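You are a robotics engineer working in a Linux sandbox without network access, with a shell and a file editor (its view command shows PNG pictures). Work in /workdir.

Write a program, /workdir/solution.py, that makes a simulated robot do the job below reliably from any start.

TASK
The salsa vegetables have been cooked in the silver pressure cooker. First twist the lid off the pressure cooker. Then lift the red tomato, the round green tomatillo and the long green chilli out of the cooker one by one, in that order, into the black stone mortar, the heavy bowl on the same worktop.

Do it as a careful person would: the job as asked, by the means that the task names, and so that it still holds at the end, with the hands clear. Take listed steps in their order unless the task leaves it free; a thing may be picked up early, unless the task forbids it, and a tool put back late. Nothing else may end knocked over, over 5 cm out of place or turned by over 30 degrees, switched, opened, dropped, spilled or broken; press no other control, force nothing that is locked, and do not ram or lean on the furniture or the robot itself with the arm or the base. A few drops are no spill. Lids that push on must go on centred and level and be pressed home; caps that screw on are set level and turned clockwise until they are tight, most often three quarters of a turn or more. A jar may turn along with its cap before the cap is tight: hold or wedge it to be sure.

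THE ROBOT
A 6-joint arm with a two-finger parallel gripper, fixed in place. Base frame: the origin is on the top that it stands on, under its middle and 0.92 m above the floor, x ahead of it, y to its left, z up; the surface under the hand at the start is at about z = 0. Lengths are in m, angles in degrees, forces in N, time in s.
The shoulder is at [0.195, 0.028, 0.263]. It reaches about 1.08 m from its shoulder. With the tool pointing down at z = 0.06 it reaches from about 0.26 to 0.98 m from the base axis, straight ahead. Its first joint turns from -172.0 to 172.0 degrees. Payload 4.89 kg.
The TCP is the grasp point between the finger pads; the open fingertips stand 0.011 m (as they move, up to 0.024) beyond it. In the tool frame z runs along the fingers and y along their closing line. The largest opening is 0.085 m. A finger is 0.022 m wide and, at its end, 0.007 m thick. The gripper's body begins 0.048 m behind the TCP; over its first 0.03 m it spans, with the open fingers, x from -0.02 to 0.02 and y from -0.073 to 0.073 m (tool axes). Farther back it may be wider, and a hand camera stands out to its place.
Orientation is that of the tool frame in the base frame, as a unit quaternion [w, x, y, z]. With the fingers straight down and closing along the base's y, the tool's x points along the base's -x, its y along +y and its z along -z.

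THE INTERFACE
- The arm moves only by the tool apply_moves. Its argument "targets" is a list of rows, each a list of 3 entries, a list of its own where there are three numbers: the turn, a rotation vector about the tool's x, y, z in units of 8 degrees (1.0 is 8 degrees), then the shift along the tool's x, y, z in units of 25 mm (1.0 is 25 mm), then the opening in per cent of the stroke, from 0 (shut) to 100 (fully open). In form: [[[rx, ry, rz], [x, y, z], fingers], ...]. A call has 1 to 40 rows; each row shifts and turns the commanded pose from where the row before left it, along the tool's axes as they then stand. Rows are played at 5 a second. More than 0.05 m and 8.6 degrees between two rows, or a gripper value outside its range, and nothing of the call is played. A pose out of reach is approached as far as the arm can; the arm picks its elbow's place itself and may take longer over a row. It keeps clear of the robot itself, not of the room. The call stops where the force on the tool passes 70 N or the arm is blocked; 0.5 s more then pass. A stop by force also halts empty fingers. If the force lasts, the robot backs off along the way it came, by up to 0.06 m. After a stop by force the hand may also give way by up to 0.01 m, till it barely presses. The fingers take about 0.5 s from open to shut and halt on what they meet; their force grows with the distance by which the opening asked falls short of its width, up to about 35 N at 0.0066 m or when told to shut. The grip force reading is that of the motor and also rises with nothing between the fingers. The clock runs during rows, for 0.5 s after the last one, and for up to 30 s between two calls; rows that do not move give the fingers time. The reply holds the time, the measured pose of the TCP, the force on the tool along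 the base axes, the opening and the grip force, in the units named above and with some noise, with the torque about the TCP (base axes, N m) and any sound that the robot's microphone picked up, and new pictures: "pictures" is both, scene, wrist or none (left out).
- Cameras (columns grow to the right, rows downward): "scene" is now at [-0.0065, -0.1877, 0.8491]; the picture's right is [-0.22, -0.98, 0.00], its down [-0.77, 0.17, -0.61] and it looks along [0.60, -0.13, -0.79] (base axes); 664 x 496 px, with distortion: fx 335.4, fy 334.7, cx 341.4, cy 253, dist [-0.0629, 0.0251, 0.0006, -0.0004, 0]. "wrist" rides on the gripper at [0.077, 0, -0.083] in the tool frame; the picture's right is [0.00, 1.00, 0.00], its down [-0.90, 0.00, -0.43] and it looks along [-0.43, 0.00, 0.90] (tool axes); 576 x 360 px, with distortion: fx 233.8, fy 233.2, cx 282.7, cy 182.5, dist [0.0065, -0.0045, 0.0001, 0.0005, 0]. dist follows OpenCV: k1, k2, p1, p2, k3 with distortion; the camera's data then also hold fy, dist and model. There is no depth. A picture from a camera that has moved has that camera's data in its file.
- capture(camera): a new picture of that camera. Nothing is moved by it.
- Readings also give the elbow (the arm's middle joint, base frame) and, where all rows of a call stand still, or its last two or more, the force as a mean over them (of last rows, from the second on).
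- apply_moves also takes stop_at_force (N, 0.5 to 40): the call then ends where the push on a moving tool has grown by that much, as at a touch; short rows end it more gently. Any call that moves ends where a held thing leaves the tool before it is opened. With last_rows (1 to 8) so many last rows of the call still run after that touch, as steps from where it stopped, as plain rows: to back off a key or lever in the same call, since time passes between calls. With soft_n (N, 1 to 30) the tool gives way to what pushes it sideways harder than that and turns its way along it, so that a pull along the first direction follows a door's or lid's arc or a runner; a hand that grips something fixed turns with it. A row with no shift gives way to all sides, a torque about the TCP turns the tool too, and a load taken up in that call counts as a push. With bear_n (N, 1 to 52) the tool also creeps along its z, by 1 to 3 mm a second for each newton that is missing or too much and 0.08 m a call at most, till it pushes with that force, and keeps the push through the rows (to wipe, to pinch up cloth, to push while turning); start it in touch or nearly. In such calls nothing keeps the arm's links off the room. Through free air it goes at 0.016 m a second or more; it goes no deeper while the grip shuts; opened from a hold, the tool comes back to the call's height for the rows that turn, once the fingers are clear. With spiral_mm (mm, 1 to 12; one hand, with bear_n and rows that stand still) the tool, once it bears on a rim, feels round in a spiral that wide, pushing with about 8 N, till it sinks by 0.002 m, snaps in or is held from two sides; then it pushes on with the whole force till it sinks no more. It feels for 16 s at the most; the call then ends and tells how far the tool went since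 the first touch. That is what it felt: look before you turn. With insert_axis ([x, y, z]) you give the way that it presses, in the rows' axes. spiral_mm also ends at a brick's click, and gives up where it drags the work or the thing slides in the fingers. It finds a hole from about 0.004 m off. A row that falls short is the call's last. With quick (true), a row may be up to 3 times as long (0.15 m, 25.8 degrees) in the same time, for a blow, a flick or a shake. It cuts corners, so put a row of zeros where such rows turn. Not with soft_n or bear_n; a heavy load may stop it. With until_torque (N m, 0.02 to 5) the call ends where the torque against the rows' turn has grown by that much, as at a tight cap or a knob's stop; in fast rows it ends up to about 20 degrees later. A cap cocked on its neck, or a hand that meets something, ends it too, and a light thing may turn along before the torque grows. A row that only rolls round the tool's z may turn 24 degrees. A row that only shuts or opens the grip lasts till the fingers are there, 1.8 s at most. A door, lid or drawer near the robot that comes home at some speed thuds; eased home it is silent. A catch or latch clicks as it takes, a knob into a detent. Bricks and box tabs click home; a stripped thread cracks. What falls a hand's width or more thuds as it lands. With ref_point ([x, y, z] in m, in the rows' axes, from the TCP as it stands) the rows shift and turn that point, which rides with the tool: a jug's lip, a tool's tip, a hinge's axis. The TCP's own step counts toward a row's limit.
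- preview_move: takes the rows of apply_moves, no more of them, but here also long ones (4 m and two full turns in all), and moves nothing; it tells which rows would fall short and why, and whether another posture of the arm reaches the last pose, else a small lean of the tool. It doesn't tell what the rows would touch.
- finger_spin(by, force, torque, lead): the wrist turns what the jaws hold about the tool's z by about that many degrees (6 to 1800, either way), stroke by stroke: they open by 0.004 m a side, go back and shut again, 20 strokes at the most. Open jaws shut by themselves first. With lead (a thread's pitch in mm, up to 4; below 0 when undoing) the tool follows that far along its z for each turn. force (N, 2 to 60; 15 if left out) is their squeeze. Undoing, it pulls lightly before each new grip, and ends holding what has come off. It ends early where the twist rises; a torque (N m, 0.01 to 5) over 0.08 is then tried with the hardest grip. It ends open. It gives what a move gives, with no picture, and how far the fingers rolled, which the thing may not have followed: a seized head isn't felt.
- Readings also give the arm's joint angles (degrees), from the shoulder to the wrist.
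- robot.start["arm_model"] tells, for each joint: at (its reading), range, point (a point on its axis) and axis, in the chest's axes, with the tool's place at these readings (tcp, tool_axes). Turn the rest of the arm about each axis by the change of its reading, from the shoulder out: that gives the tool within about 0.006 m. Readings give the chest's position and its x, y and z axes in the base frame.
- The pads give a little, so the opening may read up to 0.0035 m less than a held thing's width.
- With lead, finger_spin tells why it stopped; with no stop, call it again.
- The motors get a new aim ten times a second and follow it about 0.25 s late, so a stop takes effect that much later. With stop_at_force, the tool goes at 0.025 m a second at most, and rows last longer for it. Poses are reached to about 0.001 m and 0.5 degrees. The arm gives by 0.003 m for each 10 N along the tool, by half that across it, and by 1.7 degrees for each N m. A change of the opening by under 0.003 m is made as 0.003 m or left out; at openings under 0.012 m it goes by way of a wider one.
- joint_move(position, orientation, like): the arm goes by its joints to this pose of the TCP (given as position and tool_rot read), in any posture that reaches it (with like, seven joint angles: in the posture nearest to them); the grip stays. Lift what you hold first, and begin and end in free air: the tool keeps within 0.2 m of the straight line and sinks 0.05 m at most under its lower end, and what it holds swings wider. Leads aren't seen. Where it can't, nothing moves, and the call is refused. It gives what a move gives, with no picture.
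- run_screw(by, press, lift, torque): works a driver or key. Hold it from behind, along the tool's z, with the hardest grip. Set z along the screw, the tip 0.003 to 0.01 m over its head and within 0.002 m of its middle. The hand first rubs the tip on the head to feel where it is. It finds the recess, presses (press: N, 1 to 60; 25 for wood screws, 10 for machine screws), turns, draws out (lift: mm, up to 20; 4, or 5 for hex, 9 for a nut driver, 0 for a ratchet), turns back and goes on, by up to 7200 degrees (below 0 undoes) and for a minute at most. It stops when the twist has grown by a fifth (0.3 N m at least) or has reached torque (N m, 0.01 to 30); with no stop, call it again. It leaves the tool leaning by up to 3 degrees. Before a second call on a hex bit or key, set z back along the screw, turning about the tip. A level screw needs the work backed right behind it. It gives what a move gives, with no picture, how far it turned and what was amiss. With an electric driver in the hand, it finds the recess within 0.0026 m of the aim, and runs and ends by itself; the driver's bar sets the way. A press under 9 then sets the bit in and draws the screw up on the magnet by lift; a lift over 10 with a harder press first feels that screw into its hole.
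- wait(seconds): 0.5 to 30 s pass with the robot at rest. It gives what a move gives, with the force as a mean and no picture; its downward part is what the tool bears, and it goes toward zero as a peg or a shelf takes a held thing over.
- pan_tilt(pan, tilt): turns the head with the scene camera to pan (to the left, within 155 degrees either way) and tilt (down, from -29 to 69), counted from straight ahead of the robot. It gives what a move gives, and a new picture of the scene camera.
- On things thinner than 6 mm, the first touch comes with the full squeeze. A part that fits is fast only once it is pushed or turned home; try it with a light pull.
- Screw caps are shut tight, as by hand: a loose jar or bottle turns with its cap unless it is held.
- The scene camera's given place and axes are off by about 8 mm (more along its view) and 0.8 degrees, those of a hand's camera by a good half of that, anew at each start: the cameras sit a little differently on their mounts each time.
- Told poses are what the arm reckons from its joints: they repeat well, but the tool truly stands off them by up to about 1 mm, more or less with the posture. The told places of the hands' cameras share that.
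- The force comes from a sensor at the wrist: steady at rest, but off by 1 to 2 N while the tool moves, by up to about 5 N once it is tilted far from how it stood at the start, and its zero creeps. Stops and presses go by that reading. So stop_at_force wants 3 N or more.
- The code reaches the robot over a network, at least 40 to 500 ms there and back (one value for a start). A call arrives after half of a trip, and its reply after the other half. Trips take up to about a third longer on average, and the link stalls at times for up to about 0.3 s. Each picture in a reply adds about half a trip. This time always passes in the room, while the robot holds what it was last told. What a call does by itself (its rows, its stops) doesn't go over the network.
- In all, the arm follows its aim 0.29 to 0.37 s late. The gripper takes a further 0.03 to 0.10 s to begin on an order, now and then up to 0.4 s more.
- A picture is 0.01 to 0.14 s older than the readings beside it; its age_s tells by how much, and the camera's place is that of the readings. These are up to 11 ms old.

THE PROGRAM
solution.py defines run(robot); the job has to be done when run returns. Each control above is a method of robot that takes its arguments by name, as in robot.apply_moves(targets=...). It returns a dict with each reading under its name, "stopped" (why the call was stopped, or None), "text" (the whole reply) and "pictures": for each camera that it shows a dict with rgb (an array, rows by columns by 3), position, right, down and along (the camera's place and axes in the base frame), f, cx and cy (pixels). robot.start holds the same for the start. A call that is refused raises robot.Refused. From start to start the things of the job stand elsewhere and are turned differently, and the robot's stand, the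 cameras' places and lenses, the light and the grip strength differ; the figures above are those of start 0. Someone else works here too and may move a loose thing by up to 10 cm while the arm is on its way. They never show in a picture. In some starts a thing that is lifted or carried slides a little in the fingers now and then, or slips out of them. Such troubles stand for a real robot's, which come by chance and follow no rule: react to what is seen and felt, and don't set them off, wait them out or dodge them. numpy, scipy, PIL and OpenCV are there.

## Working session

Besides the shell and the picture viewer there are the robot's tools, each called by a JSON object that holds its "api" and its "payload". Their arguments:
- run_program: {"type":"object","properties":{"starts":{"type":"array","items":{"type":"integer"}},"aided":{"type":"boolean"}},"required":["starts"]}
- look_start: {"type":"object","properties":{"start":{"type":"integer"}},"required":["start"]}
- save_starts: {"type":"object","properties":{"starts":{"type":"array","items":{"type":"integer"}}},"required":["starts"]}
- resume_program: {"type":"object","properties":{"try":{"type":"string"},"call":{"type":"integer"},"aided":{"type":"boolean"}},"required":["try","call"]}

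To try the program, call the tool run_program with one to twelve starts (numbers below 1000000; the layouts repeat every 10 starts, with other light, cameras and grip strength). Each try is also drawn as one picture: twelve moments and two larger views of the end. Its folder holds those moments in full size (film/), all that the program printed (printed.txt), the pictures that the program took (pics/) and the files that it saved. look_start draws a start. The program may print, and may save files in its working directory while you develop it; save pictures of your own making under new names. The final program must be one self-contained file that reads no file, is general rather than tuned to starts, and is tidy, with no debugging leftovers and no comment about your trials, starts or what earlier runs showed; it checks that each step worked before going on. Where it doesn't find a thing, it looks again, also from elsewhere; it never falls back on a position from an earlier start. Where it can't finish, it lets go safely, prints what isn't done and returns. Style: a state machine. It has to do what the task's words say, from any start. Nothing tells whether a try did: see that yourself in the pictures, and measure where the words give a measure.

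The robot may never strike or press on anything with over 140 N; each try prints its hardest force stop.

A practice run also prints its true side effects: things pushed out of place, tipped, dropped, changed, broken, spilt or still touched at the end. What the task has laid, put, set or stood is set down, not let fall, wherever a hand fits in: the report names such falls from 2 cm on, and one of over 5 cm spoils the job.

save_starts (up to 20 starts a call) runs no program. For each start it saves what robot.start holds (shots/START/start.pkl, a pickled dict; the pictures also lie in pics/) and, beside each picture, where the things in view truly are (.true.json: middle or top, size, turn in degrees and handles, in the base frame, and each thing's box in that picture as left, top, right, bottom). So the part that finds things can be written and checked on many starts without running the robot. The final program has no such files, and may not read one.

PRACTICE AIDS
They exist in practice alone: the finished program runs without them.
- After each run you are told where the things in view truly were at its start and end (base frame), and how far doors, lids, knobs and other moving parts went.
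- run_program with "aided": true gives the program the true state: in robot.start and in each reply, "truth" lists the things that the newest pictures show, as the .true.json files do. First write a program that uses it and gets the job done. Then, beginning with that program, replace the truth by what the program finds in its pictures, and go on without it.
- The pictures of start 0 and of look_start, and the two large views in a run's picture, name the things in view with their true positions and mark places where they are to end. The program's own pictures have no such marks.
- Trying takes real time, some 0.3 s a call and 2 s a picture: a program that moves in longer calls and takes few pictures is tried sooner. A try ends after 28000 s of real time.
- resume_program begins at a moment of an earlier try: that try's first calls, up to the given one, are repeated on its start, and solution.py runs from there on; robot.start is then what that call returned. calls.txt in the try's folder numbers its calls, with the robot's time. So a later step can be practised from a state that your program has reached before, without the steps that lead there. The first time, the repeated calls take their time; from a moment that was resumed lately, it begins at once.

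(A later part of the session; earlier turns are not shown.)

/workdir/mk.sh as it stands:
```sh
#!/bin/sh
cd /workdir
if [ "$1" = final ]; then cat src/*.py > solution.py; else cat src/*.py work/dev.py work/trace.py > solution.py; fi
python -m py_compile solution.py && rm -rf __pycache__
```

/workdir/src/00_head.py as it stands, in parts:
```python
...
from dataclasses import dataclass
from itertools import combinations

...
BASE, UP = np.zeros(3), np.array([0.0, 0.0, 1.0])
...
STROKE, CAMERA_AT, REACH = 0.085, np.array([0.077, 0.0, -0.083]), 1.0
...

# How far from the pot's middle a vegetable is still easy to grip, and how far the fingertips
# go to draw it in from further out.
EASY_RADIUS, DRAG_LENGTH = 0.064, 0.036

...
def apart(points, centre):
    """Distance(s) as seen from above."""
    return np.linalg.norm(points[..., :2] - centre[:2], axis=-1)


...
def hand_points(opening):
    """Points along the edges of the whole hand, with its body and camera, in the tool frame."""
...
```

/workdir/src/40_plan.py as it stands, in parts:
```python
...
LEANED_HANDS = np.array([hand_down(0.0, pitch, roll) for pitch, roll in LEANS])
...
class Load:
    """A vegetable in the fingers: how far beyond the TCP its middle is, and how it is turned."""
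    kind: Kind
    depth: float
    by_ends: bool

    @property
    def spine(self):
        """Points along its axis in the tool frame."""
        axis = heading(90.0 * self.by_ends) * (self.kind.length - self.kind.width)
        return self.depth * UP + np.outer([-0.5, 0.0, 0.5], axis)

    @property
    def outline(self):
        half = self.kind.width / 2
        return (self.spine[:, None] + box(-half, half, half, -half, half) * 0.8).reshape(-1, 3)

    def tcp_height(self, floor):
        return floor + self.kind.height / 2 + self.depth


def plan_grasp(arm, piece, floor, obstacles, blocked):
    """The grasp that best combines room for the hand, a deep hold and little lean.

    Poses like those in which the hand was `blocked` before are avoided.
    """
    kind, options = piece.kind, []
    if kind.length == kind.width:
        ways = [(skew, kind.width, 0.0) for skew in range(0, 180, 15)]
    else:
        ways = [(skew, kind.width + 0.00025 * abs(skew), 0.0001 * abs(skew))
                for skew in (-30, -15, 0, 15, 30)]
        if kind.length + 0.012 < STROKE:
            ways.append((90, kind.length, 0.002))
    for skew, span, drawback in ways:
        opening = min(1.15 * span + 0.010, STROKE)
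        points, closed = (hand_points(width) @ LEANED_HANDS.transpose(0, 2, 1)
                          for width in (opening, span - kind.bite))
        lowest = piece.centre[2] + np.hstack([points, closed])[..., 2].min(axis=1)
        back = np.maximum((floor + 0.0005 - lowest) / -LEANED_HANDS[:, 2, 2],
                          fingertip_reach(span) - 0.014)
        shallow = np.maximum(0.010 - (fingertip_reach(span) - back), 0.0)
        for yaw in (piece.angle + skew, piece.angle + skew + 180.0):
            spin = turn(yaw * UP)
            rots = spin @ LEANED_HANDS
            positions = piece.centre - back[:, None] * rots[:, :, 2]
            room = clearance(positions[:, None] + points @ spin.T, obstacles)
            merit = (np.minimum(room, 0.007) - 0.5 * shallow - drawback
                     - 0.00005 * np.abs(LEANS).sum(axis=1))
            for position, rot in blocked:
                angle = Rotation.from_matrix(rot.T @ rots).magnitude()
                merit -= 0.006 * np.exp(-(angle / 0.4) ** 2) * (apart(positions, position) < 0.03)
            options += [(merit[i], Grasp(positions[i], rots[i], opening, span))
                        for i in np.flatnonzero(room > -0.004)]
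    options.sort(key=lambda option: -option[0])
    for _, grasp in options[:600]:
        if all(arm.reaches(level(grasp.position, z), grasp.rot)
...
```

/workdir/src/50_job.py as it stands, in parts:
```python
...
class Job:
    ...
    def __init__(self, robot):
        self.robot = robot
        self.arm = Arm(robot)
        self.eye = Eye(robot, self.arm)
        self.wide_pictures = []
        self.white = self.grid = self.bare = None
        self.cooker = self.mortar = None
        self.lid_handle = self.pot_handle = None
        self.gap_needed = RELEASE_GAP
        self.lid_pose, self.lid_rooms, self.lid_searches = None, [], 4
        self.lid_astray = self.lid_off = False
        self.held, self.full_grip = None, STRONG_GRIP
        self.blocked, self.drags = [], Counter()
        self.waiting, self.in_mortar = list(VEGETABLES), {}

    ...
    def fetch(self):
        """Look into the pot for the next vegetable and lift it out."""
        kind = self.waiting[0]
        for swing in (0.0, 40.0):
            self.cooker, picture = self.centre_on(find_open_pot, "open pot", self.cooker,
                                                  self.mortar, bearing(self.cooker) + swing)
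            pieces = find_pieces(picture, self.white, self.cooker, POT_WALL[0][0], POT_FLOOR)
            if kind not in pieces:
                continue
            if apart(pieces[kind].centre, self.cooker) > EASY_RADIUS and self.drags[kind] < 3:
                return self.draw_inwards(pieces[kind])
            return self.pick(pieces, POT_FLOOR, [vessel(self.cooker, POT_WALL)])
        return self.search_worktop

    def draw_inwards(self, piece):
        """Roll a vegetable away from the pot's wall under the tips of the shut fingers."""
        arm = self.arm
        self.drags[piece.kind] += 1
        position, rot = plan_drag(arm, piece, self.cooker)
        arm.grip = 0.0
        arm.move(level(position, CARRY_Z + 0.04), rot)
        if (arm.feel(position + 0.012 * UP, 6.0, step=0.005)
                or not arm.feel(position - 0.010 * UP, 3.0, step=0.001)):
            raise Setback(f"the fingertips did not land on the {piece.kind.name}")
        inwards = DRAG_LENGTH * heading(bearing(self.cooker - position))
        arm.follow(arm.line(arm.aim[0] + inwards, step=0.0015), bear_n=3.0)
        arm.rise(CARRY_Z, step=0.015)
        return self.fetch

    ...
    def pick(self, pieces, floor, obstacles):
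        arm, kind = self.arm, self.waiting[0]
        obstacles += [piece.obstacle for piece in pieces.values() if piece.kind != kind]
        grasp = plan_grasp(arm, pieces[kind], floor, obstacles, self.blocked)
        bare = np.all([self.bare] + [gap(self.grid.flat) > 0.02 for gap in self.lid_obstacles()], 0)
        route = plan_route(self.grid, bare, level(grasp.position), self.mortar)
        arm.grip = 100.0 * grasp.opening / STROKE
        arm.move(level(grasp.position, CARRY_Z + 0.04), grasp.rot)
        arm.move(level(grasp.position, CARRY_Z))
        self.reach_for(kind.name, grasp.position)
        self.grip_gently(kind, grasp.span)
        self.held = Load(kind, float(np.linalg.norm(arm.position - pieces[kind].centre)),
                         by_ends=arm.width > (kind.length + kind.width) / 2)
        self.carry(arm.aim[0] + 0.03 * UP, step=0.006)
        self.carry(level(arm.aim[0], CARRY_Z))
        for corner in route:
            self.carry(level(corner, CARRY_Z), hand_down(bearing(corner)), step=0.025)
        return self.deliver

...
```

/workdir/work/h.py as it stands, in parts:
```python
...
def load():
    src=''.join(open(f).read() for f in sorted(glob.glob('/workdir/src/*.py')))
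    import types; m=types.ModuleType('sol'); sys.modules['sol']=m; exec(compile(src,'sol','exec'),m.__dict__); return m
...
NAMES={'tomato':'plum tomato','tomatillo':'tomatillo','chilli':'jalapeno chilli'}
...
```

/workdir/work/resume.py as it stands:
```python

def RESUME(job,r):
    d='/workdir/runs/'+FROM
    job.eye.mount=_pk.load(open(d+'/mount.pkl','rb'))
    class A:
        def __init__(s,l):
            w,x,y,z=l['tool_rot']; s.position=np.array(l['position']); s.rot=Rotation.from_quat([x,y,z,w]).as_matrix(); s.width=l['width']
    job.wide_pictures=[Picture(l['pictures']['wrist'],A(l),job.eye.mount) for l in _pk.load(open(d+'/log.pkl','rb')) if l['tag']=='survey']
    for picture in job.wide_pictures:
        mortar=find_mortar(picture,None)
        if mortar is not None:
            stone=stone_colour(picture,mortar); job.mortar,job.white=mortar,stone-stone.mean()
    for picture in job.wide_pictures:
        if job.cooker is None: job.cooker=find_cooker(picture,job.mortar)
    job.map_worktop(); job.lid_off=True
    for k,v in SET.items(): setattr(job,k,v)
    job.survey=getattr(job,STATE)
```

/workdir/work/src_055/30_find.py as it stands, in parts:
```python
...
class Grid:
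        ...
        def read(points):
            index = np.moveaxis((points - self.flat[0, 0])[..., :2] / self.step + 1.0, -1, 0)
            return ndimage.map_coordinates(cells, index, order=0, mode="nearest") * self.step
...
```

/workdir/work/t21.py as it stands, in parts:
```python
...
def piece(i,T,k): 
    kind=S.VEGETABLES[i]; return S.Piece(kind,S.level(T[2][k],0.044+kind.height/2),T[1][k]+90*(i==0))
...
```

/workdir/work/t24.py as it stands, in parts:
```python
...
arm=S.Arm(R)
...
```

```bash
cd /workdir; head -48 runs/056_start8/trace.txt | cut -c1-220; python - <<'E'
import sys; sys.path.insert(0,'work')
from h import *
log=pickle.load(open('runs/056_start8/log.pkl','rb'))
for l in log:
    if l['tag']=='fetch':
        print(l['clock'],[(t['name'],t.get('centre'),t.get('yaw')) for t in l['truth'] if t['name'] in NAMES.values()])
E
```

```text
> fetch 225.0
     #1 apply rows 26 g 85.0  232.0 [0.5604, -0.5124, 0.3505] [0.4, -0.3, -0.6] 0.085 0.1  
     #2 apply rows 2 g 85.0  233.4 [0.5602, -0.5121, 0.3527] [0.5, -0.2, -1.0] 0.085 0.0  
    plan_drag ('tomato', [0.4649, -0.5197, 0.029], 128, 0.0718, [0.4679, -0.5169, 0.0756], [[-7.0, 7.0, 0.0], 42.0])
     #4 apply rows 15 g 0.0  237.9 [0.4676, -0.5167, 0.2996] [0.2, -1.0, 0.2] 0.0 21.7  
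     #5 apply rows 40 g 0.0 {'stop_at_force': 6.0} 246.9 [0.469, -0.516, 0.1] [0.6, -0.6, 0.3] 0.0 21.7  
     #6 apply rows 3 g 0.0 {'stop_at_force': 6.0} 248.5 [0.4678, -0.5168, 0.0878] [-0.1, -0.4, 0.8] 0.0 22.0  
   feel False 248.5 [0.4678, -0.5168, 0.0878] [-0.1, -0.4, 0.8] 0.0 22.0
     #7 apply rows 23 g 0.0 {'stop_at_force': 3.0} 252.3 [0.4687, -0.5162, 0.0762] [0.0, -1.0, 0.5] 0.0 21.6 stopped in row 14: the force on the tool chan 
   feel True 252.3 [0.4687, -0.5162, 0.0762] [0.0, -1.0, 0.5] 0.0 21.6
     #8 apply rows 25 g 0.0 {'bear_n': 3.0} 258.2 [0.4941, -0.4929, 0.0717] [-0.8, 0.0, 3.3] 0.0 20.2  
     #9 apply rows 14 g 0.0  261.9 [0.4945, -0.4928, 0.2592] [0.1, -0.5, -0.3] 0.0 22.1  
> fetch 261.9
     #10 apply rows 4 g 0.0  263.7 [0.4944, -0.4927, 0.3298] [0.4, -0.4, -0.4] 0.0 21.8  
     #11 apply rows 15 g 85.0  267.6 [0.5617, -0.5105, 0.3517] [0.8, -0.5, -0.4] 0.085 0.1  
    plan_drag ('tomato', [0.4692, -0.5241, 0.029], 134, 0.0721, [0.472, -0.5211, 0.0756], [[-7.0, 7.0, 0.0], 47.0])
     #13 apply rows 15 g 0.0  272.2 [0.472, -0.5211, 0.299] [0.4, -1.0, 0.7] 0.0 24.4  
     #14 apply rows 40 g 0.0 {'stop_at_force': 6.0} 281.1 [0.4737, -0.5203, 0.0996] [0.1, -0.1, 0.6] 0.0 23.8  
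     #15 apply rows 3 g 0.0 {'stop_at_force': 6.0} 282.6 [0.4722, -0.5209, 0.0878] [-0.3, -1.0, 0.2] 0.0 24.1  
   feel False 282.6 [0.4722, -0.5209, 0.0878] [-0.3, -1.0, 0.2] 0.0 24.1
     #16 apply rows 23 g 0.0 {'stop_at_force': 3.0} 286.5 [0.4724, -0.5199, 0.0763] [0.0, -0.8, -0.2] 0.0 24.1 stopped in row 15: the force on the tool chan 
   feel True 286.5 [0.4724, -0.5199, 0.0763] [0.0, -0.8, -0.2] 0.0 24.1
     #17 apply rows 25 g 0.0 {'bear_n': 3.0} 292.4 [0.4956, -0.4956, 0.0718] [0.7, -0.6, 3.9] 0.0 19.5  
     #18 apply rows 14 g 0.0  296.2 [0.4948, -0.4958, 0.2583] [0.2, -0.7, -0.7] 0.0 24.1  
> fetch 296.2
     #19 apply rows 4 g 0.0  297.9 [0.4943, -0.4962, 0.3286] [0.0, -0.5, -0.2] 0.0 23.7  
     #20 apply rows 2 g 0.0  299.3 [0.4957, -0.4951, 0.3295] [-0.2, -0.4, 0.1] 0.0 24.6  
     #21 apply rows 15 g 85.0  303.2 [0.561, -0.5108, 0.3533] [-0.4, -0.4, -0.3] 0.085 0.2  
    plan_drag ('tomato', [0.4687, -0.5242, 0.029], 136, 0.0725, [0.4724, -0.5202, 0.0754], [[-10.0, 9.0, 0.0], 47.0])
     #23 apply rows 16 g 0.0  308.0 [0.4731, -0.52, 0.2999] [0.6, 0.0, 0.1] 0.0 24.0  
     #24 apply rows 40 g 0.0 {'stop_at_force': 6.0} 317.0 [0.4733, -0.5208, 0.1025] [0.2, -0.8, 0.1] 0.0 23.8  
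     #25 apply rows 3 g 0.0 {'stop_at_force': 6.0} 318.5 [0.4735, -0.5199, 0.0883] [0.1, -0.6, 0.1] 0.0 23.5  
   feel False 318.5 [0.4735, -0.5199, 0.0883] [0.1, -0.6, 0.1] 0.0 23.5
     #26 apply rows 22 g 0.0 {'stop_at_force': 3.0} 322.2 [0.4734, -0.5206, 0.0766] [0.5, 0.4, 1.2] 0.0 24.4 stopped in row 14: the force on the tool chan 
   feel True 322.2 [0.4734, -0.5206, 0.0766] [0.5, 0.4, 1.2] 0.0 24.4
     #27 apply rows 24 g 0.0 {'bear_n': 3.0} 328.1 [0.4974, -0.4945, 0.0704] [0.5, -0.5, 2.7] 0.0 19.3  
     #28 apply rows 14 g 0.0  331.8 [0.4966, -0.4951, 0.2592] [0.4, -0.9, -0.9] 0.0 24.0  
> fetch 331.8
     #29 apply rows 4 g 0.0  333.5 [0.4965, -0.4949, 0.3287] [-0.2, -0.8, -0.8] 0.0 23.5  
     #30 apply rows 16 g 85.0  337.7 [0.5595, -0.5101, 0.3521] [-0.1, -0.5, -0.3] 0.085 0.1  
    plan_grasp ('tomato', [0.4694, -0.5248, 0.029], 135, [0.4699, -0.5242, 0.0301], [[-27.0, 22.0, 0.0], 46.0], 0.085, -0.0)
     #32 apply rows 18 g 85.0  343.2 [0.4692, -0.5249, 0.2995] [0.2, -0.9, 0.0] 0.085 0.0  
     #33 apply rows 3 g 85.0  344.7 [0.4691, -0.5248, 0.2591] [0.4, -0.6, 0.1] 0.085 0.1  
     #34 apply rows 40 g 85.0 {'stop_at_force': 6.0} 350.2 [0.4685, -0.525, 0.1554] [1.6, -0.9, 0.4] 0.085 0.1 stopped in row 23: the force on the tool chan 
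   feel True 350.2 [0.4685, -0.525, 0.1554] [1.6, -0.9, 0.4] 0.085 0.1
> withdraw 350.2
     #35 apply rows 8 g 85.0  352.7 [0.4682, -0.5256, 0.2601] [0.6, -0.9, -0.5] 0.085 0.0  
> check_mortar 352.7
233.4 [('plum tomato', [0.466, -0.518, 0.03], -42.0), ('tomatillo', [0.566, -0.478, 0.027], 39.0), ('jalapeno chilli', [0.571, -0.529, 0.019], 30.0)]
267.6 [('plum tomato', [0.47, -0.523, 0.029], -42.0), ('tomatillo', [0.566, -0.478, 0.027], 39.0), ('jalapeno chilli', [0.571, -0.529, 0.019], 30.0)]
303.2 [('plum tomato', [0.47, -0.523, 0.029], -39.0), ('tomatillo', [0.566, -0.478, 0.027], 39.0), ('jalapeno chilli', [0.571, -0.529, 0.019], 30.0)]
337.7 [('plum tomato', [0.47, -0.524, 0.029], -38.0), ('tomatillo', [0.566, -0.478, 0.027], 39.0), ('jalapeno chilli', [0.571, -0.529, 0.019], 30.0)]
373.9 [('plum tomato', [0.47, -0.524, 0.029], -38.0), ('tomatillo', [0.566, -0.478, 0.027], 39.0), ('jalapeno chilli', [0.571, -0.529, 0.019], 30.0)]
409.0 [('plum tomato', [0.471, -0.524, 0.029], -38.0), ('tomatillo', [0.566, -0.478, 0.027], 39.0), ('jalapeno chilli', [0.571, -0.529, 0.019], 30.0)]
447.1 [('plum tomato', [0.471, -0.524, 0.029], -41.0), ('tomatillo', [0.565, -0.478, 0.027], 39.0), ('jalapeno chilli', [0.571, -0.529, 0.019], 30.0)]
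482.6 [('plum tomato', [0.471, -0.524, 0.029], -41.0), ('tomatillo', [0.565, -0.478, 0.027], 39.0), ('jalapeno chilli', [0.571, -0.529, 0.019], 30.0)]
523.2 [('plum tomato', [0.468, -0.523, 0.029], -41.0), ('tomatillo', [0.566, -0.479, 0.027], 39.0), ('jalapeno chilli', [0.572, -0.53, 0.019], 30.0)]
559.0 [('plum tomato', [0.468, -0.523, 0.029], -41.0), ('tomatillo', [0.565, -0.479, 0.027], 39.0), ('jalapeno chilli', [0.572, -0.53, 0.019], 30.0)]
592.7 [('plum tomato', [0.468, -0.523, 0.029], -41.0), ('tomatillo', [0.565, -0.479, 0.027], 39.0), ('jalapeno chilli', [0.572, -0.53, 0.019], 30.0)]
630.3 [('plum tomato', [0.468, -0.523, 0.029], -41.0), ('tomatillo', [0.564, -0.479, 0.027], 39.0), ('jalapeno chilli', [0.571, -0.53, 0.019], 31.0)]
669.6 [('plum tomato', [0.468, -0.523, 0.029], -41.0), ('tomatillo', [0.564, -0.48, 0.027], 39.0), ('jalapeno chilli', [0.571, -0.53, 0.019], 30.0)]
711.5 [('plum tomato', [0.467, -0.524, 0.029], -41.0), ('tomatillo', [0.547, -0.483, 0.026], 33.0), ('jalapeno chilli', [0.571, -0.531, 0.019], 31.0)]
```

```bash
cd /workdir; ./mk.sh; (cat work/resume.py; echo "FROM='055_start8'; STATE='fetch'; SET={'waiting':[VEGETABLES[2]]}
Job.deliver=lambda s: None") >> solution.py
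```

```text
(no output)
```

{"api": "resume_program", "payload": {"try": "055_start8", "call": 96, "aided": true}}

```text
start 8: the program ran to its end; ended at 362 s after 38 calls; force stops 0; side effects: jalapeno chilli is still touched; picture: runs/057_start8/film.png
truly, at the start (base frame, m): pressure cooker middle [0.569, -0.527, 0.075], turned 45.0 degrees; lava stone mortar middle [0.806, 0.127, 0.05], turned 45.0 degrees; stone pestle middle [0.665, 0.17, 0.052], turned 45.0 degrees
truly, at the end (base frame, m): pressure cooker middle [0.568, -0.527, 0.075], turned 44.0 degrees; lava stone mortar middle [0.806, 0.127, 0.05], turned 45.0 degrees; tomatillo middle [0.551, -0.474, 0.026], turned 30.0 degrees; jalapeno chilli middle [0.607, 0.048, 0.239], turned -175.0 degrees; stone pestle middle [0.665, 0.17, 0.052], turned 45.0 degrees; tongs middle [0.777, -0.091, 0.015], turned 135.0 degrees; tortilla press lid middle [0.921, -0.026, 0.143], turned to 112.0 degrees (shut 0.0, open 112.0); pressure cooker lid middle [0.677, -0.242, 0.028], turned 74.0 degrees; clay salsa dish middle [0.559, 0.375, 0.021], turned 45.0 degrees; clay casserole middle [0.725, 0.357, 0.022], turned 135.0 degrees
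truly, parts that move: tortilla press lid turns from 0 (shut) to 112 (open) degrees: 112 at the start, 112 to 112 on the way, 112 at the end
Done: the lid is off and the tomato, tomatillo and chilli are in the mortar.
```

```bash
cd /workdir; cat > work/tr.py <<'E'
import sys,pickle
for l in pickle.load(open(sys.argv[1]+'/log.pkl','rb')):
    if l['tag'] in sys.argv[2].split(','):
        print(l['clock'],[(t['name'][:9],t.get('centre'),t.get('yaw')) for t in l['truth'] or [] if t['name'] in ('plum tomato','tomatillo','jalapeno chilli')])
E
head -48 runs/057_start8/trace.txt | cut -c1-220; python work/tr.py runs/057_start8 fetch
```

```text
> fetch 225.0
     #1 apply rows 26 g 85.0  232.0 [0.5601, -0.5125, 0.3508] [0.6, -0.1, -0.8] 0.085 0.1  
     #2 apply rows 2 g 85.0  233.4 [0.5601, -0.5126, 0.353] [0.3, -0.4, -1.0] 0.085 0.1  
    plan_drag ('chilli', [0.57, -0.5295, 0.0185], -137, 0.0782, [0.564, -0.5228, 0.0533], [[-16.0, -15.0, 0.0], 132.0])
     #4 apply rows 31 g 0.0  241.2 [0.5642, -0.523, 0.2997] [0.0, -0.5, 1.0] 0.0 21.9  
     #5 apply rows 40 g 0.0 {'stop_at_force': 6.0} 250.1 [0.5639, -0.5213, 0.1004] [-0.1, -0.4, 0.7] 0.0 21.8  
     #6 apply rows 7 g 0.0 {'stop_at_force': 6.0} 252.5 [0.5637, -0.5213, 0.0655] [-0.3, -0.8, 1.1] 0.0 21.8  
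   feel False 252.5 [0.5637, -0.5213, 0.0655] [-0.3, -0.8, 1.1] 0.0 21.8
     #7 apply rows 23 g 0.0 {'stop_at_force': 3.0} 255.8 [0.5637, -0.5202, 0.0557] [-0.2, -0.8, 1.3] 0.0 21.6 stopped in row 13: the force on the tool chan 
   feel True 255.8 [0.5637, -0.5202, 0.0557] [-0.2, -0.8, 1.3] 0.0 21.6
     #8 apply rows 24 g 0.0 {'bear_n': 3.0} 261.6 [0.5422, -0.4967, 0.0447] [0.2, -0.9, 1.5] 0.0 21.8  
     #9 apply rows 16 g 0.0  265.8 [0.5412, -0.4963, 0.2595] [-0.6, -1.2, 0.9] 0.0 21.9  
> fetch 265.8
     #10 apply rows 4 g 0.0  267.5 [0.5412, -0.4963, 0.3297] [-0.1, -0.7, 0.2] 0.0 21.6  
     #11 apply rows 31 g 85.0  274.7 [0.5596, -0.5094, 0.3518] [0.3, -0.9, -0.5] 0.085 0.2  
    plan_drag ('chilli', [0.5604, -0.5194, 0.0185], -140, 0.0641, [0.5553, -0.5135, 0.0537], [[-14.0, -13.0, 0.0], 131.0])
     #13 apply rows 30 g 0.0  282.2 [0.5539, -0.513, 0.2992] [0.7, -0.7, 1.1] 0.0 24.5  
     #14 apply rows 40 g 0.0 {'stop_at_force': 6.0} 291.2 [0.5556, -0.5137, 0.101] [-0.3, -0.5, 0.4] 0.0 24.7  
     #15 apply rows 7 g 0.0 {'stop_at_force': 6.0} 293.5 [0.5556, -0.514, 0.0663] [-0.2, -0.8, 0.6] 0.0 24.2  
   feel False 293.5 [0.5556, -0.514, 0.0663] [-0.2, -0.8, 0.6] 0.0 24.2
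     #16 apply rows 22 g 0.0 {'stop_at_force': 3.0} 297.5 [0.5558, -0.5143, 0.0541] [-0.1, -0.9, 1.5] 0.0 24.1 stopped in row 16: the force on the tool chan 
   feel True 297.5 [0.5558, -0.5143, 0.0541] [-0.1, -0.9, 1.5] 0.0 24.1
     #17 apply rows 25 g 0.0 {'bear_n': 3.0} 303.5 [0.5338, -0.4898, 0.0418] [-0.3, -0.5, 0.7] 0.0 24.5  
     #18 apply rows 16 g 0.0  307.6 [0.5349, -0.4895, 0.2598] [-0.2, -1.1, 0.2] 0.0 23.6  
> fetch 307.6
     #19 apply rows 4 g 0.0  309.4 [0.5357, -0.4895, 0.3294] [0.1, -0.4, -0.1] 0.0 24.4  
     #20 apply rows 2 g 0.0  310.8 [0.5334, -0.4892, 0.3302] [0.2, -0.3, -0.3] 0.0 24.4  
     #21 apply rows 31 g 85.0  317.9 [0.5607, -0.5104, 0.3525] [1.1, -0.6, -0.3] 0.085 0.1  
    plan_grasp ('chilli', [0.5537, -0.5175, 0.0185], -144, [0.547, -0.512, 0.0381], [[-15.0, -19.0, 0.0], -129.0], 0.0419125, 0.0077)
     #23 apply rows 18 g 41.9  323.4 [0.5469, -0.5116, 0.3002] [0.0, -0.6, 1.5] 0.0425 0.0  
     #24 apply rows 3 g 41.9  324.9 [0.5472, -0.5119, 0.2601] [0.0, -0.9, 1.3] 0.0425 0.0  
     #25 apply rows 40 g 41.9 {'stop_at_force': 6.0} 333.8 [0.5475, -0.5127, 0.0588] [-0.2, -0.9, 1.4] 0.0425 0.0  
     #26 apply rows 2 g 41.9 {'stop_at_force': 6.0} 335.2 [0.5476, -0.5127, 0.0488] [-0.1, -0.7, 1.3] 0.0425 0.1  
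   feel False 335.2 [0.5476, -0.5127, 0.0488] [-0.1, -0.7, 1.3] 0.0425 0.1
     #27 apply rows 6 g 41.9 {'stop_at_force': 4.0} 337.4 [0.5476, -0.5127, 0.0378] [-0.1, -0.5, 1.6] 0.0425 0.1  
   feel False 337.4 [0.5476, -0.5127, 0.0378] [-0.1, -0.5, 1.6] 0.0425 0.1
     #28 apply rows 2 g 24.4  338.9 [0.5476, -0.5127, 0.0381] [0.2, -0.7, 2.6] 0.025 1.5  
     #29 apply rows 2 g 31.4  340.5 [0.5473, -0.5128, 0.0372] [-0.3, -0.2, 1.4] 0.032 0.0  
     #30 apply rows 2 g 23.4  342.1 [0.5473, -0.5128, 0.0372] [-0.3, -0.6, 1.3] 0.025 2.2  
     #31 apply rows 2 g 30.4  343.6 [0.5473, -0.5128, 0.0372] [-0.3, -0.2, 0.9] 0.0308 0.1  
     #32 apply rows 2 g 22.4  345.1 [0.5473, -0.5128, 0.0372] [-0.3, -0.1, 1.1] 0.0246 4.3  
     #33 apply rows 2 g 29.4  346.7 [0.5473, -0.5128, 0.0372] [-0.3, -0.3, 0.8] 0.0293 0.1  
     #34 apply rows 2 g 21.4  348.3 [0.5473, -0.5128, 0.0373] [-0.3, -0.3, 1.0] 0.0246 7.6  
   grip None 348.3 [0.5473, -0.5128, 0.0373] [-0.3, -0.3, 1.0] 0.0246 7.6
     #35 apply rows 5 g 21.4  350.2 [0.5473, -0.5129, 0.0678] [0.5, -0.4, 0.0] 0.0246 7.5  
     #36 apply rows 10 g 21.4  353.2 [0.5477, -0.5124, 0.2587] [-0.3, -0.2, -0.1] 0.0246 7.3  
     #37 apply rows 23 g 21.4  358.7 [0.584, -0.1942, 0.2586] [-0.1, -1.0, 0.1] 0.0246 7.5  
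     #38 apply rows 10 g 21.4  361.7 [0.6095, 0.0477, 0.2594] [-0.5, -0.4, -0.3] 0.0246 8.0  
233.4 [('plum toma', [0.466, -0.518, 0.03], -42.0), ('tomatillo', [0.566, -0.478, 0.027], 39.0), ('jalapeno ', [0.571, -0.529, 0.019], 30.0)]
274.7 [('plum toma', [0.47, -0.523, 0.029], -43.0), ('tomatillo', [0.568, -0.474, 0.027], 36.0), ('jalapeno ', [0.563, -0.519, 0.018], 33.0)]
317.9 [('plum toma', [0.47, -0.523, 0.029], -43.0), ('tomatillo', [0.568, -0.474, 0.027], 36.0), ('jalapeno ', [0.557, -0.515, 0.018], 39.0)]
```

```bash
cd /workdir; python - <<'E'
p='src/40_plan.py'; s=open(p).read()
s=s.replace('''    """A vegetable in the fingers: how far beyond the TCP its middle is, and how it is turned."""
    kind: Kind
    depth: float
''','''    """A vegetable in the fingers: its middle in the tool frame, and how it is turned."""
    kind: Kind
    middle: np.ndarray
''')
s=s.replace("return self.depth * UP + np.outer(","return self.middle + np.outer(")
s=s.replace("self.kind.height / 2 + self.depth","self.kind.height / 2 + self.middle[2]")
s=s.replace('''    for skew, span, drawback in ways:
        opening = min(1.15 * span + 0.010, STROKE)
        points, closed = (hand_points(width) @ LEANED_HANDS.transpose(0, 2, 1)
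                          for width in (opening, span - kind.bite))
        lowest = piece.centre[2] + np.hstack([points, closed])[..., 2].min(axis=1)
''','''    for (skew, span, drawback), aside in product(ways, (0.0, -0.006, 0.006)):
        opening = min(1.15 * span + 0.010, STROKE)
        points, closed = (hand_points(width) @ LEANED_HANDS.transpose(0, 2, 1)
                          for width in (opening, span - kind.bite))
        lowest = (piece.centre[2] + aside * LEANED_HANDS[:, 2, 0]
                  + np.hstack([points, closed])[..., 2].min(axis=1))
''')
s=s.replace('''            positions = piece.centre - back[:, None] * rots[:, :, 2]
''','''            positions = piece.centre + aside * rots[:, :, 0] - back[:, None] * rots[:, :, 2]
''')
s=s.replace('''- 0.5 * shallow - drawback
''','''- 0.5 * shallow - 0.3 * abs(aside) - drawback
''')
s=s.replace("that best combines room for the hand, a deep hold and little lean.","that best combines room for the hand, a deep, central hold and little lean.")
open(p,'w').write(s)
p='src/00_head.py'; s=open(p).read()
s=s.replace("import combinations","import combinations, product")
s=s.replace('''# How far from the pot's middle a vegetable is still easy to grip, and how far the fingertips
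# go to draw it in from further out.
EASY_RADIUS, DRAG_LENGTH = 0.064, 0.036''','''# How far from the pot's middle a slender vegetable is still easy to grip, and how far the
# fingertips go to draw it in from further out.
EASY_RADIUS, DRAG_LENGTH = 0.066, 0.036''')
open(p,'w').write(s)
p='src/50_job.py'; s=open(p).read()
s=s.replace('''            if apart(pieces[kind].centre, self.cooker) > EASY_RADIUS and self.drags[kind] < 3:
                return self.draw_inwards(pieces[kind])
''','''            self.tries[kind] += 1
            cramped = (kind.length > 2 * kind.width
                       and apart(pieces[kind].centre, self.cooker) > EASY_RADIUS)
            # Every fourth try does the other thing, in case the usual one gets nowhere.
            if cramped != (self.tries[kind] % 4 == 0):
                return self.draw_inwards(pieces[kind])
''')
s=s.replace("        self.drags[piece.kind] += 1\n","").replace("self.blocked, self.drags","self.blocked, self.tries")
s=s.replace('"""Roll a vegetable away from','"""Draw a vegetable away from')
s=s.replace("Load(kind, float(np.linalg.norm(arm.position - pieces[kind].centre)),","Load(kind, (pieces[kind].centre - arm.position) @ arm.rot,")
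open(p,'w').write(s)
E
python work/t24.py; grep -h plan_grasp runs/049*/trace.txt | cut -c1-200
```

```text
tomato 0 0.074   2.5(o85 l35 x -6 y  0 d14)   2.5(o85 l35 x -6 y  0 d14)   2.5(o85 l35 x -6 y  0 d14)   2.5(o85 l35 x -6 y -0 d14)   2.5(o85 l35 x -6 y  0 d14) 0.3s
tomato 20 0.07   5.6(o85 l44 x  0 y  0 d 5)   5.6(o85 l44 x  0 y -0 d 5)   5.6(o85 l44 x -0 y -0 d 5)   5.6(o85 l44 x  0 y  0 d 5)   5.6(o85 l44 x  0 y -0 d 5) 0.3s
tomato 45 0.066   7.0(o74 l38 x -0 y  0 d11)   7.0(o74 l38 x -0 y -0 d11)   7.5(o74 l42 x -0 y  0 d11)   7.0(o74 l38 x -0 y  0 d11)   7.0(o74 l38 x  0 y -0 d11) 0.3s
tomato 90 0.063   8.2(o65 l20 x  0 y  0 d14)   7.9(o65 l20 x  0 y  0 d14)   7.9(o65 l20 x -0 y  0 d14)   7.9(o65 l20 x -0 y -0 d14)   7.9(o65 l20 x -0 y -0 d14) 0.3s
tomatillo 0 0.076   7.1(o63 l30 x -6 y  0 d12)   6.7(o63 l30 x -6 y  0 d12)   6.7(o63 l30 x -6 y  0 d12)   6.7(o63 l30 x -6 y  0 d12)   7.1(o63 l30 x -6 y -0 d12) 0.5s
chilli 0 0.083  -2.5(o46 l42 x  6 y -0 d-9)  -2.5(o46 l42 x  6 y  0 d-9)  -2.5(o46 l42 x  6 y  0 d-9)  -2.5(o46 l42 x  6 y -0 d-9)  -2.5(o46 l42 x  6 y -0 d-9) 0.2s
chilli 20 0.074   7.1(o46 l44 x -0 y -0 d-3)   7.1(o46 l44 x -0 y -0 d-3)   7.1(o46 l44 x  0 y -0 d-3)   7.1(o46 l44 x -0 y  0 d-3)   7.1(o46 l44 x  0 y -0 d-3) 0.2s
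chilli 45 0.066   7.0(o42 l23 x  0 y -0 d 5)   7.0(o42 l23 x -0 y  0 d 5)   7.0(o42 l23 x  0 y  0 d 5)   7.0(o42 l23 x  0 y  0 d 5)   7.0(o42 l23 x -0 y  0 d 5) 0.2s
chilli 90 0.06  10.9(o38 l15 x  0 y  0 d 9)  10.4(o38 l15 x -0 y  0 d 9)  10.9(o38 l15 x -0 y  0 d 9)  10.4(o38 l15 x -0 y -0 d 9)  10.9(o38 l15 x  0 y  0 d 9) 0.2s
    plan_grasp ('tomato', [0.4494, -0.4076, 0.029], 47, [0.4495, -0.4078, 0.0304], [[9.0, 5.0, -0.0], 137.0], 0.085, 0.0087)
    plan_grasp ('tomatillo', [0.4837, -0.4434, 0.026], 96, [0.484, -0.444, 0.0335], [[4.0, 3.0, -0.0], -54.0], 0.0629, 0.0087)
    plan_grasp ('chilli', [0.5094, -0.4747, 0.0185], 55, [0.5058, -0.4721, 0.0351], [[-9.0, -12.0, 0.0], -125.0], 0.0376, 0.0076)
    plan_grasp ('tomato', [0.4862, -0.4405, 0.029], 47, [0.4863, -0.4407, 0.0304], [[9.0, 5.0, -0.0], 136.0], 0.085, 0.0089)
    plan_grasp ('tomatillo', [0.5203, -0.4768, 0.026], 98, [0.5207, -0.4773, 0.0335], [[4.0, 3.0, -0.0], -52.0], 0.0629, 0.0105)
    plan_grasp ('chilli', [0.544, -0.5103, 0.0185], 53, [0.5405, -0.5076, 0.0351], [[-9.0, -12.0, 0.0], -127.0], 0.0376, 0.0073)
    plan_grasp ('tomato', [0.4534, -0.4029, 0.029], 48, [0.4535, -0.4031, 0.0304], [[9.0, 5.0, -0.0], 138.0], 0.085, 0.0085)
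    plan_grasp ('tomatillo', [0.4873, -0.4389, 0.026], 99, [0.4877, -0.4394, 0.0335], [[4.0, 3.0, -0.0], -51.0], 0.0629, 0.0119)
    plan_grasp ('chilli', [0.513, -0.4712, 0.0185], 54, [0.5093, -0.4686, 0.0351], [[-9.0, -12.0, 0.0], -126.0], 0.0376, 0.0081)
    plan_grasp ('tomato', [0.4858, -0.371, 0.029], 46, [0.4859, -0.3712, 0.0304], [[7.0, 7.0, -0.0], 136.0], 0.085, 0.0081)
    plan_grasp ('tomatillo', [0.52, -0.4077, 0.026], 96, [0.5204, -0.4082, 0.0335], [[4.0, 3.0, -0.0], -54.0], 0.0629, 0.0102)
    plan_grasp ('chilli', [0.5449, -0.4397, 0.0185], 54, [0.5413, -0.437, 0.0351], [[-9.0, -12.0, 0.0], -126.0], 0.0376, 0.008)
    plan_grasp ('tomato', [0.4143, -0.3749, 0.029], 49, [0.4145, -0.375, 0.0304], [[7.0, 8.0, -0.0], 139.0], 0.085, 0.0071)
    plan_grasp ('tomatillo', [0.4492, -0.4099, 0.026], 96, [0.4495, -0.4104, 0.0335], [[4.0, 3.0, -0.0], -54.0], 0.0629, 0.0092)
    plan_grasp ('chilli', [0.4745, -0.443, 0.0185], 55, [0.4709, -0.4405, 0.0351], [[-9.0, -12.0, 0.0], -125.0], 0.0376, 0.0065)
    plan_grasp ('tomato', [0.4199, -0.3673, 0.029], -135, [0.4201, -0.3675, 0.0304], [[7.0, 7.0, -0.0], 135.0], 0.085, 0.0078)
    plan_grasp ('tomatillo', [0.4525, -0.4048, 0.026], 94, [0.4529, -0.4053, 0.0335], [[4.0, 3.0, -0.0], -56.0], 0.0629, 0.0087)
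    plan_grasp ('chilli', [0.4778, -0.4369, 0.0185], 52, [0.4743, -0.4342, 0.0351], [[-9.0, -12.0, 0.0], -128.0], 0.0376, 0.0075)
```

```bash
cd /workdir; sed -i 's/(0.0, -0.006, 0.006)/(0.0, -0.007, 0.007)/' src/40_plan.py; ./mk.sh; (cat work/resume.py; echo "FROM='055_start8'; STATE='fetch'; SET={}") >> solution.py
```

```text
(no output)
```

{"api": "resume_program", "payload": {"try": "055_start8", "call": 96, "aided": true}}

```text
start 8: the program ran to its end; ended at 962 s after 215 calls; force stops 0; side effects: none; picture: runs/058_start8/film.png
truly, at the start (base frame, m): pressure cooker middle [0.569, -0.527, 0.075], turned 45.0 degrees; lava stone mortar middle [0.806, 0.127, 0.05], turned 45.0 degrees; stone pestle middle [0.665, 0.17, 0.052], turned 45.0 degrees
truly, at the end (base frame, m): pressure cooker middle [0.57, -0.528, 0.075], turned 44.0 degrees; lava stone mortar middle [0.806, 0.127, 0.05], turned 45.0 degrees; jalapeno chilli middle [0.573, -0.53, 0.019], turned 30.0 degrees; pressure cooker lid middle [0.677, -0.242, 0.028], turned 74.0 degrees; paper towel roll middle [0.945, -0.433, 0.143], turned 45.0 degrees
truly, parts that move: tortilla press lid turns from 0 (shut) to 112 (open) degrees: 112 at the start, 112 to 112 on the way, 112 at the end
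Setback in 'fetch': the hand met something on its way to the tomato.
Setback in 'fetch': the hand met something on its way to the tomato.
Setback in 'fetch': there is no room to reach the chilli.
Setback in 'fetch': there is no room to reach the chilli.
Setback in 'fetch': the hand met something on its way to the chilli.
Setback in 'fetch': the hand met something on its way to the chilli.
Setback in 'fetch': there is no room to reach the chilli.
Setback in 'fetch': the hand met something on its way to the chilli.
Stopped, because the step 'fetch' keeps failing. Not done: put the chilli into the mortar.
```

```bash
cd /workdir; grep -v "#" runs/058_start8/trace.txt | cut -c1-220; python work/tr.py runs/058_start8 fetch,check_mortar
```

```text
> fetch 225.0
    plan_grasp ('tomato', [0.4652, -0.5198, 0.029], 128, [0.4723, -0.5134, 0.0296], [[-30.0, 27.0, 0.0], 40.0], 0.085, 0.0074)
   feel False 251.4 [0.4715, -0.5132, 0.041] [0.2, -1.4, 0.5] 0.085 0.0
   feel True 253.2 [0.4739, -0.5158, 0.0425] [0.2, -0.2, -0.1] 0.085 0.0
> withdraw 253.2
> check_mortar 257.4
> fetch 270.1
    plan_grasp ('tomato', [0.4699, -0.5246, 0.029], 133, [0.4764, -0.5175, 0.0296], [[-32.0, 25.0, 0.0], -134.0], 0.085, 0.0072)
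   feel True 296.2 [0.4759, -0.518, 0.0607] [0.3, -1.3, -0.8] 0.085 0.1
> withdraw 296.2
> check_mortar 300.1
> fetch 311.2
    plan_grasp ('tomato', [0.4659, -0.5215, 0.029], 128, [0.4727, -0.5153, 0.0299], [[-27.0, 23.0, 0.0], -140.0], 0.085, 0.0062)
   feel False 336.7 [0.4733, -0.5155, 0.042] [0.2, -0.8, 0.0] 0.085 0.0
   feel False 339.1 [0.4732, -0.5154, 0.0301] [0.6, -1.1, -0.1] 0.085 0.0
   grip None 340.7 [0.4733, -0.5153, 0.0305] [1.1, -0.6, 1.4] 0.0694 3.1
> deliver 356.5
    plan_set_down ([0.02, 0.0, 0.077], -1, [])
   feel False 367.6 [0.8268, 0.1283, 0.1276] [0.4, -0.3, -0.8] 0.0694 2.6
   feel True 374.2 [0.8262, 0.1281, 0.0729] [-0.1, -0.3, -0.4] 0.0694 2.3
> check_mortar 378.5
> fetch 382.8
    plan_grasp ('tomatillo', [0.5657, -0.4795, 0.026], 94, [0.5633, -0.481, 0.036], [[8.0, -13.0, 0.0], -40.0], 0.0629, 0.0078)
   feel False 405.2 [0.5633, -0.4817, 0.0479] [0.1, 0.4, 1.1] 0.0632 0.0
   feel False 407.5 [0.5631, -0.4817, 0.0367] [0.0, -0.4, 1.5] 0.0632 0.0
   grip None 418.4 [0.563, -0.4819, 0.0358] [-0.2, -0.2, 1.2] 0.0417 7.4
> deliver 429.7
    plan_set_down ([-0.025, 0.025, 0.077], -51, ['tomato'])
   feel False 442.2 [0.7822, 0.1546, 0.1289] [-0.6, -0.1, -0.1] 0.0406 4.1
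   feel True 448.8 [0.7826, 0.1546, 0.0764] [0.3, -0.1, 0.6] 0.0406 4.3
> check_mortar 452.9
> fetch 458.5
> withdraw 466.5
> check_mortar 466.5
> fetch 477.6
    plan_drag ('chilli', [0.5708, -0.5315, 0.0185], -140, 0.0787, [0.5648, -0.5248, 0.0533], [[-16.0, -15.0, 0.0], 132.0])
   feel False 505.1 [0.5645, -0.5252, 0.065] [-0.6, 0.1, 1.2] 0.0 24.3
   feel True 508.3 [0.5644, -0.5249, 0.0563] [-0.4, -0.3, 2.3] 0.0 23.8
> fetch 518.3
> withdraw 527.4
> check_mortar 527.4
> fetch 537.2
    plan_grasp ('chilli', [0.5714, -0.5316, 0.0185], -139, [0.5553, -0.5234, 0.0389], [[-19.0, -37.0, 0.0], -177.0], 0.046225, -0.002)
   feel True 558.7 [0.5551, -0.5232, 0.1527] [-0.8, -0.2, 1.5] 0.0464 0.1
> withdraw 558.7
> check_mortar 561.5
> fetch 575.5
    plan_drag ('chilli', [0.5718, -0.532, 0.0185], -140, 0.0793, [0.5658, -0.5253, 0.0533], [[-16.0, -15.0, 0.0], 132.0])
   feel False 602.9 [0.5666, -0.5242, 0.065] [0.0, -0.9, 1.5] 0.0 22.6
   feel True 606.0 [0.5659, -0.5242, 0.0566] [-0.3, -0.7, 1.9] 0.0 21.6
> fetch 615.9
    plan_drag ('chilli', [0.5707, -0.5327, 0.0185], -138, 0.0791, [0.5648, -0.5259, 0.0533], [[-17.0, -14.0, 0.0], 131.0])
   feel False 645.2 [0.5634, -0.5235, 0.0659] [-0.4, -0.2, 1.1] 0.0 22.3
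   feel True 648.4 [0.5636, -0.5236, 0.0562] [0.1, -0.4, 1.3] 0.0 22.0
> fetch 658.6
    plan_drag ('chilli', [0.5714, -0.5316, 0.0185], -140, 0.0789, [0.5654, -0.5249, 0.0533], [[-16.0, -15.0, 0.0], 131.0])
   feel False 688.0 [0.5639, -0.5229, 0.066] [0.2, -0.4, 0.8] 0.0 24.1
   feel True 691.2 [0.564, -0.5241, 0.0562] [0.0, -0.2, 1.3] 0.0 24.1
> fetch 702.4
    plan_grasp ('chilli', [0.571, -0.5321, 0.0185], -139, [0.5651, -0.515, 0.0389], [[-39.0, -13.0, 0.0], 79.0], 0.046225, -0.0027)
   feel True 725.4 [0.5642, -0.5138, 0.1535] [-0.6, -0.5, 0.8] 0.0464 0.0
> withdraw 725.4
> check_mortar 728.2
> fetch 740.6
> withdraw 747.4
> check_mortar 747.4
> fetch 757.3
    plan_drag ('chilli', [0.5717, -0.5312, 0.0185], -139, 0.0785, [0.5657, -0.5245, 0.0533], [[-16.0, -15.0, 0.0], 132.0])
   feel False 784.8 [0.5658, -0.5241, 0.065] [-0.6, 0.3, 1.6] 0.0 21.7
   feel True 788.1 [0.5661, -0.5233, 0.0563] [-0.8, 0.0, 2.4] 0.0 22.0
> fetch 798.2
    plan_drag ('chilli', [0.5712, -0.5321, 0.0185], -139, 0.079, [0.5652, -0.5254, 0.0533], [[-17.0, -14.0, 0.0], 131.0])
   feel False 826.4 [0.5635, -0.5244, 0.0658] [0.0, -0.7, 1.2] 0.0 23.7
   feel True 829.8 [0.5642, -0.5249, 0.0563] [-0.5, -0.2, 1.6] 0.0 23.5
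> fetch 839.9
    plan_grasp ('chilli', [0.5711, -0.5327, 0.0185], -140, [0.5565, -0.5243, 0.0401], [[-22.0, -18.0, 0.0], 7.0], 0.046225, -0.0037)
   feel True 860.4 [0.5567, -0.5259, 0.1574] [-1.0, 0.7, 2.4] 0.046 0.1
> withdraw 860.4
> check_mortar 863.1
> fetch 875.5
    plan_drag ('chilli', [0.5711, -0.5322, 0.0185], -140, 0.0789, [0.5652, -0.5254, 0.0533], [[-17.0, -15.0, 0.0], 131.0])
   feel False 902.8 [0.5647, -0.5243, 0.0667] [-0.1, -0.8, 1.3] 0.0 24.0
   feel True 906.2 [0.5638, -0.5236, 0.0561] [-0.4, -0.7, 1.4] 0.0 24.5
> fetch 916.4
    plan_drag ('chilli', [0.5708, -0.5325, 0.0185], -140, 0.0787, [0.565, -0.5257, 0.0533], [[-17.0, -14.0, 0.0], 131.0])
   feel False 944.5 [0.5629, -0.5244, 0.0659] [0.1, -0.5, 1.1] 0.0 22.8
   feel True 947.8 [0.5638, -0.5251, 0.0563] [-1.1, 0.8, 3.2] 0.0 22.6
233.3 [('plum toma', [0.466, -0.518, 0.03], -42.0), ('tomatillo', [0.566, -0.478, 0.027], 39.0), ('jalapeno ', [0.571, -0.529, 0.019], 30.0)]
266.6 [('tomatillo', [0.566, -0.478, 0.027], 39.0), ('jalapeno ', [0.572, -0.529, 0.019], 30.0)]
270.1 [('tomatillo', [0.566, -0.478, 0.027], 39.0), ('jalapeno ', [0.572, -0.529, 0.019], 30.0)]
276.8 [('plum toma', [0.471, -0.524, 0.029], -45.0), ('tomatillo', [0.566, -0.478, 0.027], 39.0), ('jalapeno ', [0.572, -0.529, 0.019], 30.0)]
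308.0 [('tomatillo', [0.566, -0.479, 0.027], 39.0), ('jalapeno ', [0.572, -0.53, 0.019], 30.0)]
311.2 [('tomatillo', [0.566, -0.479, 0.027], 39.0), ('jalapeno ', [0.572, -0.53, 0.019], 30.0)]
318.0 [('plum toma', [0.467, -0.52, 0.029], -46.0), ('tomatillo', [0.566, -0.479, 0.027], 39.0), ('jalapeno ', [0.572, -0.53, 0.019], 30.0)]
382.8 [('plum toma', [0.831, 0.133, 0.067], 94.0), ('tomatillo', [0.566, -0.479, 0.027], 39.0), ('jalapeno ', [0.572, -0.53, 0.019], 30.0)]
389.4 [('tomatillo', [0.566, -0.479, 0.027], 39.0), ('jalapeno ', [0.572, -0.53, 0.019], 30.0)]
458.5 [('plum toma', [0.831, 0.133, 0.067], 94.0), ('tomatillo', [0.778, 0.152, 0.065], 35.0), ('jalapeno ', [0.572, -0.53, 0.019], 30.0)]
466.5 [('tomatillo', [0.778, 0.152, 0.065], 35.0), ('jalapeno ', [0.572, -0.53, 0.019], 30.0)]
474.5 [('plum toma', [0.831, 0.133, 0.067], 94.0), ('tomatillo', [0.778, 0.152, 0.065], 35.0), ('jalapeno ', [0.572, -0.53, 0.019], 30.0)]
477.6 [('plum toma', [0.831, 0.133, 0.067], 94.0), ('tomatillo', [0.778, 0.152, 0.065], 35.0), ('jalapeno ', [0.572, -0.53, 0.019], 30.0)]
486.0 [('tomatillo', [0.778, 0.152, 0.065], 35.0), ('jalapeno ', [0.572, -0.53, 0.019], 30.0)]
527.4 [('tomatillo', [0.778, 0.152, 0.065], 35.0), ('jalapeno ', [0.572, -0.53, 0.019], 30.0)]
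534.0 [('plum toma', [0.831, 0.133, 0.067], 94.0), ('tomatillo', [0.778, 0.152, 0.065], 35.0), ('jalapeno ', [0.572, -0.53, 0.019], 30.0)]
537.2 [('plum toma', [0.831, 0.133, 0.067], 94.0), ('tomatillo', [0.778, 0.152, 0.065], 35.0), ('jalapeno ', [0.572, -0.53, 0.019], 30.0)]
544.2 [('tomatillo', [0.778, 0.152, 0.065], 35.0), ('jalapeno ', [0.572, -0.53, 0.019], 30.0)]
572.2 [('plum toma', [0.831, 0.133, 0.067], 94.0), ('tomatillo', [0.778, 0.152, 0.065], 35.0), ('jalapeno ', [0.572, -0.53, 0.019], 30.0)]
575.5 [('plum toma', [0.831, 0.133, 0.067], 94.0), ('tomatillo', [0.778, 0.152, 0.065], 35.0), ('jalapeno ', [0.572, -0.53, 0.019], 30.0)]
583.7 [('tomatillo', [0.778, 0.152, 0.065], 35.0), ('jalapeno ', [0.572, -0.53, 0.019], 30.0)]
624.8 [('tomatillo', [0.778, 0.152, 0.065], 35.0), ('jalapeno ', [0.572, -0.53, 0.019], 30.0)]
668.9 [('tomatillo', [0.778, 0.152, 0.065], 35.0), ('jalapeno ', [0.572, -0.53, 0.019], 30.0)]
711.4 [('tomatillo', [0.778, 0.152, 0.065], 35.0), ('jalapeno ', [0.572, -0.53, 0.019], 30.0)]
737.4 [('plum toma', [0.831, 0.133, 0.067], 94.0), ('tomatillo', [0.778, 0.152, 0.065], 35.0), ('jalapeno ', [0.572, -0.53, 0.019], 30.0)]
740.6 [('plum toma', [0.831, 0.133, 0.067], 94.0), ('tomatillo', [0.778, 0.152, 0.065], 35.0), ('jalapeno ', [0.572, -0.53, 0.019], 30.0)]
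747.4 [('tomatillo', [0.778, 0.152, 0.065], 35.0), ('jalapeno ', [0.572, -0.53, 0.019], 30.0)]
754.0 [('plum toma', [0.831, 0.133, 0.067], 94.0), ('tomatillo', [0.778, 0.152, 0.065], 35.0), ('jalapeno ', [0.572, -0.53, 0.019], 30.0)]
757.3 [('plum toma', [0.831, 0.133, 0.067], 94.0), ('tomatillo', [0.778, 0.152, 0.065], 35.0), ('jalapeno ', [0.572, -0.53, 0.019], 30.0)]
765.6 [('tomatillo', [0.778, 0.152, 0.065], 35.0), ('jalapeno ', [0.572, -0.53, 0.019], 30.0)]
807.2 [('tomatillo', [0.778, 0.152, 0.065], 35.0), ('jalapeno ', [0.572, -0.53, 0.019], 30.0)]
848.8 [('tomatillo', [0.778, 0.152, 0.065], 35.0), ('jalapeno ', [0.572, -0.53, 0.019], 30.0)]
872.2 [('plum toma', [0.831, 0.133, 0.067], 94.0), ('tomatillo', [0.778, 0.152, 0.065], 35.0), ('jalapeno ', [0.572, -0.53, 0.019], 30.0)]
875.5 [('plum toma', [0.831, 0.133, 0.067], 94.0), ('tomatillo', [0.778, 0.152, 0.065], 35.0), ('jalapeno ', [0.572, -0.53, 0.019], 30.0)]
883.8 [('tomatillo', [0.778, 0.152, 0.065], 35.0), ('jalapeno ', [0.572, -0.53, 0.019], 30.0)]
925.3 [('tomatillo', [0.778, 0.152, 0.065], 35.0), ('jalapeno ', [0.573, -0.53, 0.019], 30.0)]
```

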